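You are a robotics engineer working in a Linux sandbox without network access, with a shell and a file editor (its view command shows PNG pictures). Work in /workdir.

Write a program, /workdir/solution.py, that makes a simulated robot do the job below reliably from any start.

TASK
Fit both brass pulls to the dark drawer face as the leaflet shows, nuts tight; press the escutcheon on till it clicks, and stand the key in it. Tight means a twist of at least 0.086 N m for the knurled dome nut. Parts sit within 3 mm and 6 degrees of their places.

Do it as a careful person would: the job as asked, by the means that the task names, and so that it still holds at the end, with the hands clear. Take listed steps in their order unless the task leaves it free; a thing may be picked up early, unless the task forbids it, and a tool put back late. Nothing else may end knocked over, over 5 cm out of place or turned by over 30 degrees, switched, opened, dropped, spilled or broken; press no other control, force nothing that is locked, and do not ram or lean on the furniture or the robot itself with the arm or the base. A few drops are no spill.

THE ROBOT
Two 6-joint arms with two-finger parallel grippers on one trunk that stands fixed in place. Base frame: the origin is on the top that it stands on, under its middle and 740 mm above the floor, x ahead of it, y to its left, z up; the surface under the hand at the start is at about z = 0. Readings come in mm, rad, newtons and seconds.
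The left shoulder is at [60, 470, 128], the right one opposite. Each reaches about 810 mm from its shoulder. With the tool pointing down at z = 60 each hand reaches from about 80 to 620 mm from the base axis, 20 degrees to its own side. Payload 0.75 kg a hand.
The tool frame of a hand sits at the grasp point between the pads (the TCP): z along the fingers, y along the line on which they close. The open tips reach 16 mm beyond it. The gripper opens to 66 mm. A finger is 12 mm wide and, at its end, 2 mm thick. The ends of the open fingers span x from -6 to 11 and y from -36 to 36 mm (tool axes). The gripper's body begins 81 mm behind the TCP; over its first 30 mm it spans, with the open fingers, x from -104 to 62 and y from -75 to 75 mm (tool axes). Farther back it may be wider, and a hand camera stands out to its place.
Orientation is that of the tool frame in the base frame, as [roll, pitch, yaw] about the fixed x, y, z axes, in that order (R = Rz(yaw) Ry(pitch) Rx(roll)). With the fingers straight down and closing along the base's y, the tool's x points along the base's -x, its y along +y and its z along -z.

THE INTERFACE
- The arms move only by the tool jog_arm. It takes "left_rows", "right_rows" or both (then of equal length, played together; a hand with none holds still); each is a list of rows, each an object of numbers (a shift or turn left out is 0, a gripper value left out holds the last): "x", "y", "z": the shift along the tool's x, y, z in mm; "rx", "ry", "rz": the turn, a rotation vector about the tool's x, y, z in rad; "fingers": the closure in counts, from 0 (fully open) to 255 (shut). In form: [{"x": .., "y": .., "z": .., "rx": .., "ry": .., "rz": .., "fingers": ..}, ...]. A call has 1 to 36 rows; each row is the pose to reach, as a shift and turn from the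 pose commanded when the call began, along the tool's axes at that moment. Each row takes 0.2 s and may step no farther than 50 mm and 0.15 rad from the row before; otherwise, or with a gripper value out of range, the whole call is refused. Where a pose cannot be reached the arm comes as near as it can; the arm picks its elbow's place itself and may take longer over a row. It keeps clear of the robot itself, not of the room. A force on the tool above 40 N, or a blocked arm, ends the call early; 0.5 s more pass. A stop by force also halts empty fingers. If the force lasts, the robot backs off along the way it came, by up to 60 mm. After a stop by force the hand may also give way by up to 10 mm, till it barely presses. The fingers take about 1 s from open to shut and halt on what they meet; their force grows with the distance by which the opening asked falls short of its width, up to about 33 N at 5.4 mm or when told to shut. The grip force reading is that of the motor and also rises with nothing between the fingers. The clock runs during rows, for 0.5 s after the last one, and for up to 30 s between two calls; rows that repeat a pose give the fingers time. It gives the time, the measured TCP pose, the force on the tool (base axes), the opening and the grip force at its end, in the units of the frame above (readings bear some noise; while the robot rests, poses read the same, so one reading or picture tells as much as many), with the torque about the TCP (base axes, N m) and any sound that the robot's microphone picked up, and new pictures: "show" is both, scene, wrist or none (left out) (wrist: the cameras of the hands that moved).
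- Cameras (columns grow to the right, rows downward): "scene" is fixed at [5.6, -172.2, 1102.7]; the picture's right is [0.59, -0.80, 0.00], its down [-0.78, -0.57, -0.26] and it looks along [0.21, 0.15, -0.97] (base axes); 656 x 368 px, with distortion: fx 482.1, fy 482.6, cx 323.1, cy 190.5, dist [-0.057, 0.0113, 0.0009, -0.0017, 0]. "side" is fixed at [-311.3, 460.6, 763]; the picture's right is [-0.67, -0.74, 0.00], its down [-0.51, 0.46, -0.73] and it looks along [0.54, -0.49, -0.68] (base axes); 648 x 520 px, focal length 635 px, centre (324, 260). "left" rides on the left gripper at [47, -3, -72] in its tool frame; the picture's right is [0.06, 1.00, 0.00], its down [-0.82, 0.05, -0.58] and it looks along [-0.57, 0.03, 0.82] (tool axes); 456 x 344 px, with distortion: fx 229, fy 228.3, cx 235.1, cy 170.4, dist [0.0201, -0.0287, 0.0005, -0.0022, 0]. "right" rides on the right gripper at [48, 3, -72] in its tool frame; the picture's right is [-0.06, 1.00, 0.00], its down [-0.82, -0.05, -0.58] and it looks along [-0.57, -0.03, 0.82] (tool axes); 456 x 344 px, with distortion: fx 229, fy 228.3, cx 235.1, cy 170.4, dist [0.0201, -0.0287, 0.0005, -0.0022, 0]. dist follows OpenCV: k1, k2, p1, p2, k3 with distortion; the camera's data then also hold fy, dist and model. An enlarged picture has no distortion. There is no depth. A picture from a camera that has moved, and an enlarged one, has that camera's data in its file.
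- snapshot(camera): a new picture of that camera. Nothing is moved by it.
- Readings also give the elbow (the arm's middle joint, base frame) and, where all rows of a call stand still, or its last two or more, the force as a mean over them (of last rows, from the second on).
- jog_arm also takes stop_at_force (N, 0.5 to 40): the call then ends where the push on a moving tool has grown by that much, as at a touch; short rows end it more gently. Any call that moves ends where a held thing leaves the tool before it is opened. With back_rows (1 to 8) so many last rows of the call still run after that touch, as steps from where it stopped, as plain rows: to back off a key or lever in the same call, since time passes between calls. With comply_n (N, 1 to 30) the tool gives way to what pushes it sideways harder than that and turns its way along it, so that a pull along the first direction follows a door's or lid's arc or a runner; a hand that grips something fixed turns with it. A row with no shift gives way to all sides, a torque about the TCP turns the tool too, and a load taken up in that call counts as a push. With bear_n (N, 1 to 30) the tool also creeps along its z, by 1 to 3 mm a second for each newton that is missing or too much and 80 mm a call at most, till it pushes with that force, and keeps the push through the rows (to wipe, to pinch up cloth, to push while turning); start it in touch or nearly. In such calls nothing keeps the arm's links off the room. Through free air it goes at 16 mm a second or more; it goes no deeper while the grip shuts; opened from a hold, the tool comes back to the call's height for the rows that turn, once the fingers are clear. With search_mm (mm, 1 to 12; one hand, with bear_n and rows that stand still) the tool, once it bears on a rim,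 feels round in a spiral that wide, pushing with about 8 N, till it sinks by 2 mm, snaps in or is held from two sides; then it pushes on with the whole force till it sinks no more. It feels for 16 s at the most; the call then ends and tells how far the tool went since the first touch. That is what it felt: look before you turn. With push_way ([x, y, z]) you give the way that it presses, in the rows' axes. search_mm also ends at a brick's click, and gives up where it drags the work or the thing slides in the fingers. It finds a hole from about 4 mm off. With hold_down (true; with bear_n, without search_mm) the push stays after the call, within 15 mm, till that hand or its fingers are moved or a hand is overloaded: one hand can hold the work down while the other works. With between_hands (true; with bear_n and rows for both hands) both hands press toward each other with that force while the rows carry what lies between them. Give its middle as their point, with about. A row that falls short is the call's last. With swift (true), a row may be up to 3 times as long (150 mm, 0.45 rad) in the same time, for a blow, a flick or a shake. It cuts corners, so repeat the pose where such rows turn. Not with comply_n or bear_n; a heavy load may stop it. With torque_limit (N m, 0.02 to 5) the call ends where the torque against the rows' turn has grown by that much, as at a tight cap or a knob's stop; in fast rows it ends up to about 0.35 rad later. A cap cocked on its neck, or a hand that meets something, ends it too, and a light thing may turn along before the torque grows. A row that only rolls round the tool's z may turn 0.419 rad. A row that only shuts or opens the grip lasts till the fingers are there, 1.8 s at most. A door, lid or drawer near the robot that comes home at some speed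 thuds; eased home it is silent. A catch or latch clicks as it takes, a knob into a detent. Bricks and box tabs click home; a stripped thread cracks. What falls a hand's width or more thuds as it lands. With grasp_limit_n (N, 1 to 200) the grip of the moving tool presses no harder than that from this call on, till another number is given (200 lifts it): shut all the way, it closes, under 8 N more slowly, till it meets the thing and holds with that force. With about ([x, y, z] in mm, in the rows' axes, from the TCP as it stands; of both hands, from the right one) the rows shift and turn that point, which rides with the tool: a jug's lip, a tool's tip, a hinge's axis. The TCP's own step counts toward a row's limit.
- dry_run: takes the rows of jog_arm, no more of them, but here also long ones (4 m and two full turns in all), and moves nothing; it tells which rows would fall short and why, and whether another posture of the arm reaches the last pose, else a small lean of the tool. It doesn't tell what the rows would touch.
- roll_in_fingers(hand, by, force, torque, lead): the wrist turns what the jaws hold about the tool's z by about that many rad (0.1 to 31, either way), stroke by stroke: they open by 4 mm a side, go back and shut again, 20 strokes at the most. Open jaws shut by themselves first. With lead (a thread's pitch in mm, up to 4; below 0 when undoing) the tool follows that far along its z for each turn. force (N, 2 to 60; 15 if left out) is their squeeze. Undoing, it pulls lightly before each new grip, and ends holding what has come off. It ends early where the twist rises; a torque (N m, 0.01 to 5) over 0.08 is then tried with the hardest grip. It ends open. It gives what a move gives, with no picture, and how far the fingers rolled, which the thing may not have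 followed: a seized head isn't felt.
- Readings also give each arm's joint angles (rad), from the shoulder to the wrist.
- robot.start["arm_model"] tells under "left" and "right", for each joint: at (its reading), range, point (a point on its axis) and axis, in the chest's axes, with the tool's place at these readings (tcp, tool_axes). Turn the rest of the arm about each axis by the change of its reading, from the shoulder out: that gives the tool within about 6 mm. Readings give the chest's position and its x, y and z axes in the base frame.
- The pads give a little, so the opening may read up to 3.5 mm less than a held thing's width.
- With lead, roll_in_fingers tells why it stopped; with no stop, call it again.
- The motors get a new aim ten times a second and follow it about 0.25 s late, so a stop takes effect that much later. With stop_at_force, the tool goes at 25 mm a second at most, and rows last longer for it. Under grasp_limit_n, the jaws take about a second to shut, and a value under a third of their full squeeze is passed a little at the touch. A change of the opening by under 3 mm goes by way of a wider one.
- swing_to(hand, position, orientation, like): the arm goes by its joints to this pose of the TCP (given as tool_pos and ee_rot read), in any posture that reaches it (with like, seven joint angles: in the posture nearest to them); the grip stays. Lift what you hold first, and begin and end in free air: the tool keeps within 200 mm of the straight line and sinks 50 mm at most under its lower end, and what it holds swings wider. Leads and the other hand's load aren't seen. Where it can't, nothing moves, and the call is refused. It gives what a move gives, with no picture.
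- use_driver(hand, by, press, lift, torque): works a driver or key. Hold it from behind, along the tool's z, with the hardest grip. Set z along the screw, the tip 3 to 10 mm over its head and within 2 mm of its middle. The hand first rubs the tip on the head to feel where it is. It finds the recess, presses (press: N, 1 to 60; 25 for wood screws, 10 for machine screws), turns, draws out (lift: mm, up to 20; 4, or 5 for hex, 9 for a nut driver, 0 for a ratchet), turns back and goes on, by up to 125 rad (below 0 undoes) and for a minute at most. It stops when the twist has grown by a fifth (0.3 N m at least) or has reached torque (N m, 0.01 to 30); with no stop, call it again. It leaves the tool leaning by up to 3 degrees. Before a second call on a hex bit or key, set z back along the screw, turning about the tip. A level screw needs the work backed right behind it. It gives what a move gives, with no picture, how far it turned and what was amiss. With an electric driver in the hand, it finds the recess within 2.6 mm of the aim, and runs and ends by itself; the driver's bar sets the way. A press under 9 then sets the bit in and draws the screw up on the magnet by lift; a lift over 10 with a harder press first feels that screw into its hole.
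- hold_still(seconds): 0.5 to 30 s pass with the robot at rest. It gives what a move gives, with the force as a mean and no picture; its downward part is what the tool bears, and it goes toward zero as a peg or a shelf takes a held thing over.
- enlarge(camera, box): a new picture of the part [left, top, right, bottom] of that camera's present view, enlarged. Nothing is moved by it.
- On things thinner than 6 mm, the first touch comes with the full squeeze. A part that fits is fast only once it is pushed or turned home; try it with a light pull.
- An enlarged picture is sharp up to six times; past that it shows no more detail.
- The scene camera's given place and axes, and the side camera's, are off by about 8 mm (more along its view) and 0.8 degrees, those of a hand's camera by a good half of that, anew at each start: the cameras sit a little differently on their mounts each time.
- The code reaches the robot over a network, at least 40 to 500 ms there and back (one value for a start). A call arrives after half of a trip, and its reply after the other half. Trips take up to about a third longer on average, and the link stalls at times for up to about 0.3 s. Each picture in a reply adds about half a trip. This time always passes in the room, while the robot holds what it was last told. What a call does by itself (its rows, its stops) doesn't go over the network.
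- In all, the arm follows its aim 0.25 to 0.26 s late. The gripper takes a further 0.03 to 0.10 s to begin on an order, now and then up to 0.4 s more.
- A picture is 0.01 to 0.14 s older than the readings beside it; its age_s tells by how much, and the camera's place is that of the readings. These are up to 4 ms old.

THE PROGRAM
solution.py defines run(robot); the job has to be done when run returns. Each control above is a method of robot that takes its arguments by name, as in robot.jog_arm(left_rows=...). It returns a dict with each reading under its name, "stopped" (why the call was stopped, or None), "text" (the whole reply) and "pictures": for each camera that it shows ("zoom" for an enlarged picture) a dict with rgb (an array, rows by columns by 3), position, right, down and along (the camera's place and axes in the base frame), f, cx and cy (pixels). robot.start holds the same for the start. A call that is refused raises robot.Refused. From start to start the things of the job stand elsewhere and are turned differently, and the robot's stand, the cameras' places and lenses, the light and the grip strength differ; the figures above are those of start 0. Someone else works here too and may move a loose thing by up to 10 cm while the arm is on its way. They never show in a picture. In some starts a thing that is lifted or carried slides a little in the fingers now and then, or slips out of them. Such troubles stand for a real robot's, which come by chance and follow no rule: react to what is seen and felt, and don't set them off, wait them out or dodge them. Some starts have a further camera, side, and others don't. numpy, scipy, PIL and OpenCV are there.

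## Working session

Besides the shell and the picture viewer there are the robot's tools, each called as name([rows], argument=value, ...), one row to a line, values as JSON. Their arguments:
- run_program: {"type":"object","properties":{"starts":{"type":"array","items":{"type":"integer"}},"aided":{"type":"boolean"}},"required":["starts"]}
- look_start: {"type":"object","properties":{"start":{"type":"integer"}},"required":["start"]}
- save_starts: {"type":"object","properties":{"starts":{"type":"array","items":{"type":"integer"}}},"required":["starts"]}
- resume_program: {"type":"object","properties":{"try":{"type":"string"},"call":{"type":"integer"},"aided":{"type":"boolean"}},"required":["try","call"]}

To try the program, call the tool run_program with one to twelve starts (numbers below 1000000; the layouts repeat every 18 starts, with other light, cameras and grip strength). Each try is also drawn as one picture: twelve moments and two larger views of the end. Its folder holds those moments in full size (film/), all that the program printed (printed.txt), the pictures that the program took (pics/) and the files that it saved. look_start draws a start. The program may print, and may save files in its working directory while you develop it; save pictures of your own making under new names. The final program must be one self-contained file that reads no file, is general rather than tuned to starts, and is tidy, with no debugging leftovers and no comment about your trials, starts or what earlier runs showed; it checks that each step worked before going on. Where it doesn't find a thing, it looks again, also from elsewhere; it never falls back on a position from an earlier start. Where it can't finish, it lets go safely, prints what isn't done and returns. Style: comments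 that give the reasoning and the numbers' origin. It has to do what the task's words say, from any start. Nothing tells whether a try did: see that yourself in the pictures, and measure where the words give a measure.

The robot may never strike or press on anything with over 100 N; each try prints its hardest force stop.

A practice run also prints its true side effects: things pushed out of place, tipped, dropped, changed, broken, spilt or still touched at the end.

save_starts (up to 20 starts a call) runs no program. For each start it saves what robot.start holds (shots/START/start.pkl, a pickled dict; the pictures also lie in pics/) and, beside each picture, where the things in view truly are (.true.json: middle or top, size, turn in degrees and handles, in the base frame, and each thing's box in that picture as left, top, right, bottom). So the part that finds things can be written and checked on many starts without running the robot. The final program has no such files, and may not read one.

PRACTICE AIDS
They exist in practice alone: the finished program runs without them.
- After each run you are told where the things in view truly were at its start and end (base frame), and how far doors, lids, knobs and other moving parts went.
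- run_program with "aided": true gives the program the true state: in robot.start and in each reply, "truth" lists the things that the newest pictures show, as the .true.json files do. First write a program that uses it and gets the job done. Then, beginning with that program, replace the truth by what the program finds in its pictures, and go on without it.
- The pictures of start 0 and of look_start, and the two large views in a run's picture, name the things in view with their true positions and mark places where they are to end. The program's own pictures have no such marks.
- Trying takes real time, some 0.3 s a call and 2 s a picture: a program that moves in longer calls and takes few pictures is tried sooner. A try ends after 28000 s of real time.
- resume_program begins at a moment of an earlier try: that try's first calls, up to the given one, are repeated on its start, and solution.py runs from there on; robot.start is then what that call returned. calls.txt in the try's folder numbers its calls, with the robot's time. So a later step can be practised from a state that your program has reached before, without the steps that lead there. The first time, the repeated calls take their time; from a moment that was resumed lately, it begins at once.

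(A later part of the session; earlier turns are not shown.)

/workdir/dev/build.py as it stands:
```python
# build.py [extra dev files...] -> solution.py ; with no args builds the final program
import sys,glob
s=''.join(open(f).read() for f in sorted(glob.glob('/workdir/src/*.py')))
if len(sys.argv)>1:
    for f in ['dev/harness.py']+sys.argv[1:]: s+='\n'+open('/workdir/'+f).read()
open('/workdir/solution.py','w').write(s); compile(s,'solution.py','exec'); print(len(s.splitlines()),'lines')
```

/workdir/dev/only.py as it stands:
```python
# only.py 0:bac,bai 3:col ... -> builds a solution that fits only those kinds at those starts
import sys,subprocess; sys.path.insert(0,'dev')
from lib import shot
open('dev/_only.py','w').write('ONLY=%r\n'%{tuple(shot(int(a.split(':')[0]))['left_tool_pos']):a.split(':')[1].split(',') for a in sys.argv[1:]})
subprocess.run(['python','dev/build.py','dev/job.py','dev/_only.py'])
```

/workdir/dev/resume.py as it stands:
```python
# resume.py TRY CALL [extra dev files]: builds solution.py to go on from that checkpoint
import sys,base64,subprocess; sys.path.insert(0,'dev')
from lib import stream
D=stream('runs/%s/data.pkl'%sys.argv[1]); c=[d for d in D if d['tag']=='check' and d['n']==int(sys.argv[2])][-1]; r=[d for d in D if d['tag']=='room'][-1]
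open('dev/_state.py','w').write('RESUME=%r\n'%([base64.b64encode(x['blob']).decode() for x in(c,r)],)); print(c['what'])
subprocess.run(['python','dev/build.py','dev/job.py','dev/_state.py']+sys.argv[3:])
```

```bash
cd /workdir && ls && ls dev src runs && wc -l src/* dev/job.py dev/only.py dev/resume.py
```

```text
dev
mont.py
pics
runs
shots
solution.py
src
start0
truth.py
v
dev:
_only.py
a3.py
a4.py
base0.py
build.py
cal0.py
cal8.pkl
cal8.py
core0.py
e1.py
e2.py
e3.py
e4.py
g1.py
g2.py
g3.py
g4.py
g5.py
g6.py
g7.py
geo.py
harness.py
job.py
joint.py
kin.py
kin0.py
lib.py
only.py
plot.py
res.py
resume.py
sfm.py
t1.py
t10.py
t11.py
t12.py
t13.py
t14.py
t15.py
t16.py
t17.py
t18.py
t19.py
t2.py
t20.py
t21.py
t22.py
t23.py
t24.py
t25.py
t26.py
t27.py
t28.py
t3.py
t4.py
t5.py
t6.py
t7.py
t8.py
t9.py
x1.py
x2.py
x3.py
x4.py
xlib.py

runs:
002_start0
003_start0
004_start0
004_start10
004_start4
005_start0
006_start0
007_start0
008_start0
008_start10
008_start16
008_start7
009_start0
009_start10
009_start7
010_start0
011_start0
012_start0
014_start16
015_start12
015_start13
015_start15
015_start2
015_start3
015_start4
015_start9
016_start4

src:
10_math.py
20_view.py
30_shapes.py
40_parts.py
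50_arm.py
55_room.py
60_calibration.py
65_finding.py
70_plans.py
80_job.py
90_fitting.py
   122 src/10_math.py
   167 src/20_view.py
   113 src/30_shapes.py
   160 src/40_parts.py
   287 src/50_arm.py
   224 src/55_room.py
   159 src/60_calibration.py
   136 src/65_finding.py
   183 src/70_plans.py
   187 src/80_job.py
   308 src/90_fitting.py
    92 dev/job.py
     5 dev/only.py
     6 dev/resume.py
  2149 total
```

```bash
cd /workdir && cat src/90_fitting.py dev/job.py dev/only.py dev/resume.py dev/harness.py
```

```text
# ---------------------------------------------------------------- fitting

KEY_DEPTH = 12.4
# Each kind's seats in the drawer face's axes, in the leaflet's order. The bail's wire
# lies on the plate, the collar's neck stands on the plate, and the nut on the collar.
SEATS = {PLATE: [(-105, 4, 0), (105, 4, 0)], BAIL: [(-105, 4, 4), (105, 4, 4)],
         COLLAR: STUDS + 2 * UP, NUT: STUDS + 14.5 * UP,
         ESCUTCHEON: [KEYHOLE], KEY: [KEYHOLE - KEY_DEPTH * UP]}
# Where to aim next when a part stands on its stud, along the tool's x and y. The holes
# leave about a millimetre, and one picture tells the tool's x less well than its y.
NUDGES = [(0, 0), (0, 0), (1.1, 0), (-1.1, 0), (0, 1.1), (0, -1.1), (0, 0), (1.7, 1), (-1.7, -1), (1.7, -1), (-1.7, 1)]
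# The wrist's own friction reads up to 0.155 N m, so this leaves at least 0.115 on the nut.
TIGHT_READING = 0.27


class Fitter(Bench):
    """Carries the parts to the drawer face and fits them."""

    def __init__(self, robot):
        super().__init__(robot)
        self.carried = None     # (arm, kind, the part's pose in the tool frame)

    # -- carrying

    def carry(self, arm, kind, held):
        self.carried = arm, kind, held
        arm.load = held(thinned(kind.shape.cloud, 40))

    def let_go(self, arm, gap):
        self.carried, arm.load = None, np.zeros((0, 3))
        arm.relax()
        arm.grip(gap)

    def rise(self, arm):
        self.room.go(arm, self.room.perch(arm, arm.tool.raised(30)))

    def pick(self, arm, thing, tool):
        """Takes a part with the planned grip; gives its pose in the tool frame."""
        kind, hold = thing.kind, HOLDS[thing.kind]
        planned, pose, thing.pose = tool.inverse() @ thing.pose, thing.pose, None
        self.use(arm).grip(hold.opening)
        self.room.go(arm, self.room.perch(arm, tool.raised(35)))
        # A last look, in the very posture of the grip and with the hand that takes it.
        view = self.look(arm, thing.place, thing.size + 40)
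        pose = refined(kind, pose, [view], [4, 4, 0.7, 0.01, 0.01, 0.05], [5, 3, 1.5, 0.8])
        if agreement(kind, pose, [view]) < 0.6:
            raise Trouble(f"the {kind.name} is not where it was seen")
        tool = pose @ planned.inverse()
        arm.move(tool.raised(12), step=15, rest=0)
        arm.settle(tool, hold.point, 4, within=0.6)
        # Most grips reach down to the ground, which the fingertips are to touch.
        grounded = kind is not KEY and tool(finger_points(0, [0]))[:, 2].min() < kind.lowest(pose) + 1.5
        arm.sink(arm.tool(hold.point)[2] - tool(hold.point)[2] + 1.5 * grounded, hold.point)
        held = arm.tool.inverse() @ pose
        held.p[1] = planned.p[1]        # the pads centre it
        arm.grip(0)
        if not hold.holds(arm.gap):
            gap = arm.gap
            self.let_go(arm, hold.opening)
            raise Trouble(f"the fingers shut to {gap} mm, which is not a {kind.name}")
        self.things.remove(thing)
        self.refurnish()
        self.carry(arm, kind, held)
        arm.move(arm.tool.raised(20), step=8, rest=0)
        return held

    def check_grip(self, arm, kind):
        if not HOLDS[kind].holds(arm.gap):
            raise Trouble(f"the {kind.name} has slipped in the fingers")

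    def put(self, arm, kind, held, tool):
        """Sets the carried part down on the bench; gives it as a loose thing."""
        hold = HOLDS[kind]
        self.room.go(arm, tool.raised(14), rest=0)
        self.check_grip(arm, kind)
        arm.move(tool.raised(5), step=5)
        arm.sink(arm.tool(hold.point)[2] - tool(hold.point)[2] + 5, hold.point)
        pose = arm.tool @ held
        self.let_go(arm, hold.opening)
        thing = Thing.known(kind, fallen(kind, tool @ held).moved((pose.p - (tool @ held).p) * (1, 1, 0)))
        if not is_square(held):
            thing.pose = None           # it may have rolled or fallen otherwise
        self.things.append(thing)
        self.refurnish()
        self.rise(arm)
        return thing

    def measure_held(self, arm, kind, held, seat):
        """How the part now sits in the fingers, seen near its seat against no other brass."""
        there = seating(arm, kind, held, seat)
        brass = np.concatenate([thinned(self.fixed_brass(), 1500)] + [thing.points[::4] for thing in self.things])
        options = []
        for shift in np.r_[[(0, 0)], ring(0, 0, 40, 8), ring(0, 0, 80, 8)]:
            pose = self.room.perch(arm, there.moved((*shift, 35)))
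            camera = pose @ arm.mount
            miss = miss_of(kind.shape, pose @ held, camera, unit((brass - camera.p) @ camera.R))
            options.append((np.sum(np.abs(miss) < 7) / 5 + length(shift) / 40 + 30 * (not arm.reaches(pose)), pose))
        self.room.go(arm, min(options, key=lambda option: option[0])[1])
        self.check_grip(arm, kind)
        view = self.look(arm, (arm.tool @ held)(kind.middle), 1.3 * kind.size + 10)
        turning = [0.01, 0.03, 0.001] if kind.round else [0.02, 0.04, 0.05]
        pose = refined(kind, arm.tool @ held, [view], [2.5, 1, 1.5] + turning, [4, 2, 1, 0.7], arm.tool.R)
        if agreement(kind, pose, [view]) < 0.6:
            raise Trouble(f"the {kind.name} has shifted in the fingers")
        self.carry(arm, kind, arm.tool.inverse() @ pose)
        return self.carried[2]

    # -- putting on

    def thread(self, arm, kind, held, seat):
        """Lowers a part over its studs or pins, or into its hole; gives (held, tool seated).

        The shoulder's command goes 7 mm below the first touch. If the part stands on
        something, that makes a push of only some newtons, and the tool stays up."""
        hold = HOLDS[kind]
        for attempt, nudge in enumerate(NUDGES):
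            if nudge == (0, 0):
                held = self.measure_held(arm, kind, held, seat)
            tool = seating(arm, kind, held, seat)
            tool = tool.moved(tool.R @ (*nudge, 0) * (1, 1, 0))
            entry = tool.raised(hold.entry)
            if nudge == (0, 0):
                self.room.go(arm, entry.raised(10), rest=0)
            arm.settle(entry, held.p, 2.5)
            self.check_grip(arm, kind)
            arm.sink(9.5, held.p)
            if kind is NUT:
                if self.catches_thread(arm, held):
                    return held, tool
            elif kind is BAIL or entry(held.p)[2] - arm.tool(held.p)[2] > 3.5:
                return held, tool
            arm.sink(-6, held.p)
        raise Trouble(f"the {kind.name} does not go on")

    def mount(self, arm, kind, held, seat):
        """Puts the carried part on its seat and checks that it stays there."""
        hold = HOLDS[kind]
        arm.heard = ""
        held, tool = self.thread(arm, kind, held, seat)
        if kind is NUT:
            return self.screw(arm, tool(held.p) + (STUD_HEIGHT - 14.5) * UP)
        if hold.entry > 10:
            arm.move(tool.raised(3), step=5, rest=0)
        arm.sink(arm.tool(held.p)[2] - tool(held.p)[2] + 6, held.p)
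        if arm.tool(held.p)[2] - tool(held.p)[2] > 4.5:
            raise Trouble(f"the {kind.name} sticks above its seat")
        self.let_go(arm, hold.release)
        thing = Thing.known(kind, seat)
        thing.pose = None
        self.things.append(thing)       # a loose thing again, unless it passes the check
        if kind is COLLAR:
            # Brass on brass shows no outline, so the fingers feel that it is there.
            arm.grip(0)
            gap = arm.gap
            arm.grip(hold.release)
            if not hold.holds(gap):
                raise Trouble("the collar is not down on its stud")
        if kind is ESCUTCHEON:
            self.press(arm, seat, tool.R)
        self.rise(arm)
        if kind is not COLLAR:
            self.check_seat(arm, kind, seat)
        self.things.remove(thing)

    def check_seat(self, arm, kind, seat):
        arm.grip(WIDEST)
        view = self.look(arm, seat(kind.middle), kind.size + 30)
        pose = refined(kind, seat, [view], [3, 3, 0.1, 0.005, 0.005, 0.1], [4, 2, 1])
        # The key has play in the keyhole, so its bow may stand well aside.
        allowed = 6 if kind is KEY else 2.5
        if (agreement(kind, pose, [view]) < 0.55 or length(pose.p - seat.p) > allowed
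                or abs(wrap(pose.yaw - seat.yaw)) > allowed / 30):
            raise Trouble(f"the {kind.name} does not lie on its seat")

    def press(self, arm, seat, axes):
        """Presses the escutcheon with both fingertips, between its pins, till it clicks."""
        point = HOLDS[ESCUTCHEON].point
        tool = placed(axes, point, seat((0, 0, 1.6)))
        arm.move(tool.raised(15), step=8, rest=0)
        arm.grip(14)
        arm.settle(tool, point, 6, within=1.0)
        # The arm gives about 1 mm to the newton, so these are some 8 to 22 N.
        for depth in (14, 16, 22):
            if "snap" not in arm.heard:
                arm.sink(depth, point)
        arm.relax()
        if "snap" not in arm.heard:
            raise Trouble("the escutcheon has not clicked")

    # -- the nuts

    def catches_thread(self, arm, held):
        """Gives the nut on its stud one stroke, and tries it with a light pull."""
        arm.roll(NUT_SWING - arm.q[5])
        height = arm.tool(held.p)[2]
        arm.sink(-6, held.p)
        if arm.tool(held.p)[2] - height < 2.5:
            return True
        arm.sink(-8, held.p)
        arm.roll(-NUT_SWING - arm.q[5])
        return False

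    def screw(self, arm, top):
        """Runs a nut down the stud whose top is given, and tightens it.

        It sinks 4.5 mm in five turns. The fingertips stay 3.5 mm under the stud's top,
        where they have the knurl all the way and clear the collar."""
        hold = HOLDS[NUT]
        heading = angle_about(UP, X_AXIS, top - arm.shoulder)
        tool = placed(hand_axes(heading + NUT_SWING, 0), hold.point, top - 3.5 * UP)
        for _ in range(12):
            self.let_go(arm, hold.release)
            arm.sink(-3, hold.point)
            arm.roll(-NUT_SWING - arm.q[5])
            arm.settle(tool, hold.point, 0.5, within=0.7)
            arm.grip(0)
            if not hold.holds(arm.gap):
                self.let_go(arm, hold.release)
                self.stale = True
                raise Trouble("the nut is no longer on its stud")
            if arm.roll(NUT_SWING - arm.q[5], 0.3, torque_limit=0.1) and self.tightens(arm):
                self.let_go(arm, hold.release)
                self.rise(arm)
                arm.anchor()
                return
        self.let_go(arm, hold.release)
        raise Missing("a nut does not come tight")

    def tightens(self, arm):
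        """Turns on in small steps till the twist reads tight; it grows by 0.33 N m a radian."""
        for _ in range(9):
            if arm.twist > TIGHT_READING:
                return True
            if arm.aim[5] > HIGHEST[5]:
                break
            arm.roll(0.15)
        return False

    # -- the whole job

    def recover(self):
        """After trouble: sets down what is carried, frees the hands, and looks for what is lost."""
        if self.carried:
            arm, kind, held = self.carried
            if HOLDS[kind].holds(arm.gap):
                self.rise(arm)
                _, _, tool = resting_plan(self.room, self.arms, kind, [(0, arm, held)], self.seats[kind])
                self.put(arm, kind, held, tool).pose = None
            else:
                self.let_go(arm, HOLDS[kind].opening)
                self.stale = True
        for arm in self.arms:
            if self.room.margins(arm, arm.q)[0] < 15:
                self.rise(arm)
            arm.anchor()
        if self.stale:
            self.survey()
            self.stale = False

    def advance(self, kind):
        """Takes one such part a step on: to its seat, or else to a better place on the bench."""
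        thing = self.find(kind)
        ways = ways_to_take(self.room, self.arms, thing, square_grips)
        plan = direct_plan(self.room, thing, ways, self.seats[kind])
        if plan:
            _, arm, tool, seat = plan
            self.mount(arm, kind, self.pick(arm, thing, tool), seat)
            self.seats[kind].remove(seat)
            self.fitted.append((kind, seat))
            self.refurnish()
        else:
            ways = ways or ways_to_take(self.room, self.arms, thing, tipped_grips)
            choices = [(cost, arm, tool.inverse() @ thing.pose) for cost, arm, tool in ways]
            arm, index, place = resting_plan(self.room, self.arms, kind, choices, self.seats[kind])
            self.put(arm, kind, self.pick(arm, thing, ways[index][2]), place).next = True

    def fit_all(self, kind):
        troubled = False
        for _ in range(12 + 6 * len(self.seats[kind])):
            try:
                if troubled:
                    self.recover()
                troubled = False
                self.advance(kind)
            except Missing:
                raise
            except Trouble as trouble:
                print(f"Trying again, as {trouble}.")
                troubled = True
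            if not self.seats[kind]:
                return
        raise Trouble(f"a {kind.name} could not be fitted")

    def work(self):
        self.learn()
        self.stale = False
        self.seats = {kind: [self.face.moved(self.face.R @ at) for at in places] for kind, places in SEATS.items()}
        for kind in SEATS:
            self.fit_all(kind)


def run(robot):
    fitter = Fitter(robot)
    fitter.work()
    for arm in fitter.arms:
        fitter.park(arm)
import io
def P3(p): return '%s y%.0f t%.0f'%(p.p.round(1),p.yaw*57.3,p.tilt*57.3)
class _P(pickle.Pickler):
    def persistent_id(s,o):
        if isinstance(o,type) and o.__name__ in('Pose','Arm','Thing','View') : return ('class',o.__name__)
        if isinstance(o,Kind): return ('kind',o.name)
        if isinstance(o,Rec): return ('robot',)
class _U(pickle.Unpickler):
    def persistent_load(s,i):
        return globals()[i[1]] if i[0]=='class' else {k.name:k for k in HOLDS}[i[1]] if i[0]=='kind' else REC[0]
def dumps(o):
    f=io.BytesIO(); _P(f,4).dump(o); return zlib.compress(f.getvalue())
def loads(b): return _U(io.BytesIO(zlib.decompress(b))).load()
def light(o,**k):
    o=copy.copy(o); o.__dict__.update(k); return o
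def checkpoint(b,what):
    arms=[]
    for a in b.arms:
        w=View.__new__(View); w.__dict__={k:a.whole.__dict__[k] for k in('lens','dist','size','zoom','camera')}
        arms.append(light(a,whole=w,reply={k:v for k,v in a.reply.items() if k!='pictures'}))
    d={k:v for k,v in b.__dict__.items() if k not in('room','arms','things','carried','robot')}
    d.update(arms=arms,things=[light(t,views=[]) for t in b.things],carried=b.carried and (b.arms.index(b.carried[0]),)+tuple(b.carried[1:]))
    keep('check',what=what,blob=dumps(d)); log('CHECK',what)
def keep_room(b): keep('room',blob=dumps({k:getattr(b.room,k) for k in('bare','board','leaflet','fixed','open','low')}))
def restore(blob,room):
    b=Fitter.__new__(Fitter); b.__dict__.update(loads(blob)); b.room=Room(b.arms); b.room.__dict__.update(loads(room)); b.refurnish()
    if b.carried: b.carried=(b.arms[b.carried[0]],)+tuple(b.carried[1:])
    return b
def state(b):
    return dict(face=(b.face.R,b.face.p),arms=[(a.offsets,(a.base.R,a.base.p),a.mount.R,a.mount.p,a.balance,a.bias,a.learned,a.given_mount.R) for a in b.arms])
def wrap_(owner,name,after=None,before=None):
    f=owner[name] if isinstance(owner,dict) else getattr(owner,name)
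    def g(*a,**k):
        if before: before(*a,**k)
        r=f(*a,**k)
        if after: after(r,*a,**k)
        return r
    if isinstance(owner,dict): owner[name]=g
    else: setattr(owner,name,g)
def _seen(v,s,*a): v.n=REC[0].n; keep('view',arm=s.name,q=s.q,cam=(v.camera.R,v.camera.p),gap=s.gap,balance=s.balance,args=a)
def F(a): return np.round(a.reply[a.name+'_contact_force']).astype(int)
def _agree(r,kind,pose,views):
    if sys._getframe(2).f_code.co_name!='rated':
        who=sys._getframe(2).f_code.co_name; keep('fit',who=who,kind=kind.name,R=pose.R,p=pose.p,views=[v.n for v in views],score=r); log('   fit',who,kind.name,P3(pose),'%.2f'%r)
def _ident(r,kinds,views,place,face):
    log(' identify',[k.name[:3] for k in kinds],place.round(),'->','%.2f'%r[0],r[1] and r[1].name,r[2] and P3(r[2]))
    keep('fit',who='identify',kind=r[1] and r[1].name,R=r[2] and r[2].R,p=r[2].p if r[2] else place,views=[v.n for v in views],score=r[0])
def install():
    G=globals()
    wrap_(Arm,'look',_seen); wrap_(G,'agreement',_agree); wrap_(G,'identify',_ident)
    wrap_(Bench,'sighted',lambda r,b,a,t:log(' sighted',a.name,t.place.round(),'%.0f'%t.size,'->',r and (r.place.round(),round(r.size))))
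    wrap_(Bench,'take_stock',lambda r,b,v:log('stock',*['%s%d,%d/%d'%(t.metal[0],*t.place[:2],t.size) for t in b.things]))
    wrap_(Fitter,'advance',before=lambda b,k:checkpoint(b,k.name))
    wrap_(Fitter,'mount',before=lambda b,a,k,h,s:(checkpoint(b,'mount '+k.name),log(' MOUNT',k.name,a.name,s.p.round(1))),after=lambda r,b,a,k,h,s:log('DONE',k.name))
    wrap_(Fitter,'pick',before=lambda b,a,t,tool:log(' PICK',t.kind.name,a.name,P3(t.pose),'tool t%.0f q5 %.1f'%(180-tool.tilt*57.3,a.solve(tool)[5])),after=lambda r,b,a,t,tool:log('  held',P3(r),'gap',a.gap,a.reply[a.name+'_gripper_force']))
    wrap_(Fitter,'put',before=lambda b,a,k,h,tool:log(' PUT',k.name,a.name,P3(tool@h),'tool t%.0f'%(180-tool.tilt*57.3)))
    wrap_(Fitter,'measure_held',lambda r,b,a,k,h,s:log('  in hand moved',(r.p-h.p).round(1),(turn_of(r.R@h.R.T)*57.3).round(1),'gap',a.gap))
    wrap_(Fitter,'recover',before=lambda b:checkpoint(b,'recover'))
    S={}
    wrap_(Arm,'settle',before=lambda a,pose,pt,*x,**k:S.update(n=REC[0].n,goal=pose(pt),pt=pt),after=lambda r,a,pose,pt,*x,**k:log('   settle %.2f in %d'%(r,REC[0].n-S['n']),(a.tool(pt)-pose(pt)).round(1)))
    wrap_(Arm,'sink',lambda r,a,d,pt:log('   sink %.1f'%d,(a.tool(pt)-S['goal']).round(1) if np.allclose(S.get('pt',9),pt) else a.tool(pt).round(1),F(a)))
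    wrap_(Arm,'roll',lambda r,a,ang,*x,**k:log('   roll %.2f q5 %.2f T %.2f'%(ang,a.q[5],a.twist),a.tool((0,0,TIPS)).round(1),'gap',a.gap,a.reply['stopped'] or ''))
    wrap_(Arm,'grip',lambda r,a,g:g==0 and log('   shut',a.gap))
    def _read(r,a,reply):
        if REC[0] and (reply.get('stopped') or 'heard' in reply['text']): log('   !!',[l[:260] for l in reply['text'].splitlines() if not l.startswith(('left_','right_','time','chest'))])
    wrap_(Arm,'read',_read)
    _init=Trouble.__init__
    def init(s,*a): _init(s,*a); log('TROUBLE',*a)
    Trouble.__init__=init
    wrap_(Bench,'learn',lambda r,b:(log('face',P3(b.face),'cpu %.0f'%time.process_time()),keep('state',**state(b)),keep_room(b)))
RESUME=None; ONLY={}
_run=run
def run(robot):
    robot=REC[0]=Rec(robot); install()
    try:
        if RESUME:
            b=restore(*[base64.b64decode(x) for x in RESUME]); keep('state',**state(b)); keep_room(b); log('resumed')
            resumed(b)
        else:
            for pos,kinds in ONLY.items():
                if np.allclose(robot.start['left_tool_pos'],pos,atol=.3):
                    for k in list(SEATS):
                        v=SEATS.pop(k)
                        if k.name[:3] in kinds: SEATS[k]=v
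            _run(robot)
    except Exception: log(traceback.format_exc()); print(traceback.format_exc()[-400:])
    log('END cpu %.0f'%time.process_time())
def resumed(b):
    if b.carried: b.recover()
    for kind in b.seats:
        if b.seats[kind]: b.fit_all(kind)
    for a in b.arms: b.park(a)
# only.py 0:bac,bai 3:col ... -> builds a solution that fits only those kinds at those starts
import sys,subprocess; sys.path.insert(0,'dev')
from lib import shot
open('dev/_only.py','w').write('ONLY=%r\n'%{tuple(shot(int(a.split(':')[0]))['left_tool_pos']):a.split(':')[1].split(',') for a in sys.argv[1:]})
subprocess.run(['python','dev/build.py','dev/job.py','dev/_only.py'])
# resume.py TRY CALL [extra dev files]: builds solution.py to go on from that checkpoint
import sys,base64,subprocess; sys.path.insert(0,'dev')
from lib import stream
D=stream('runs/%s/data.pkl'%sys.argv[1]); c=[d for d in D if d['tag']=='check' and d['n']==int(sys.argv[2])][-1]; r=[d for d in D if d['tag']=='room'][-1]
open('dev/_state.py','w').write('RESUME=%r\n'%([base64.b64encode(x['blob']).decode() for x in(c,r)],)); print(c['what'])
subprocess.run(['python','dev/build.py','dev/job.py','dev/_state.py']+sys.argv[3:])


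# ======== development only ========
import pickle, time, traceback, sys, base64, zlib
np.set_printoptions(precision=2, suppress=True, linewidth=170)
class Rec:
    """Records every reply; pictures go in as PNG."""
    def __init__(s, robot):
        s._r = robot; s.start = robot.start; s.Refused = robot.Refused; s._f = open('rec.pkl', 'wb'); s.n = 0; s.t = 0
        s._put('start', {}, robot.start)
    def _put(s, name, kw, r):
        r = dict(r)
        if r.get('pictures'):
            r['pictures'] = {k: dict(p, rgb=cv2.imencode('.png', p['rgb'], [cv2.IMWRITE_PNG_COMPRESSION, 1])[1]) for k, p in r['pictures'].items()}
        s.t = r.get('time_s', s.t)
        pickle.dump((name, kw, r), s._f); s._f.flush()
    def __getattr__(s, name):
        def call(**kw):
            r = s.last = getattr(s._r, name)(**kw); s.n += 1; s._put(name, kw, r); return r
        return call
REC = [None]; _LOG = []; _DATA = []
def log(*a):
    if not _LOG: _LOG.append(open('log.txt', 'w'))
    print('[%d %.0f]' % (REC[0].n, REC[0].t), *a, file=_LOG[0], flush=True)
def keep(tag, **kw):
    if not _DATA: _DATA.append(open('data.pkl', 'wb'))
    pickle.dump(dict(kw, tag=tag, n=REC[0].n), _DATA[0]); _DATA[0].flush()
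_follow = Arm.follow
def _follow_logged(s, path, rest=2, learn=False):
    kw = dict(rest=rest, learn=learn)
    q0 = s.q; learned = s.learned.copy()
    try: _follow(s, path, **kw)
    finally: keep('follow', arm=s.name, q0=q0, path=np.array(path), aim=s.aim, q=s.q, learned=learned, kw=kw, F=s.reply[s.name + '_contact_force'], T=s.reply[s.name + '_torque'])
Arm.follow = _follow_logged
```

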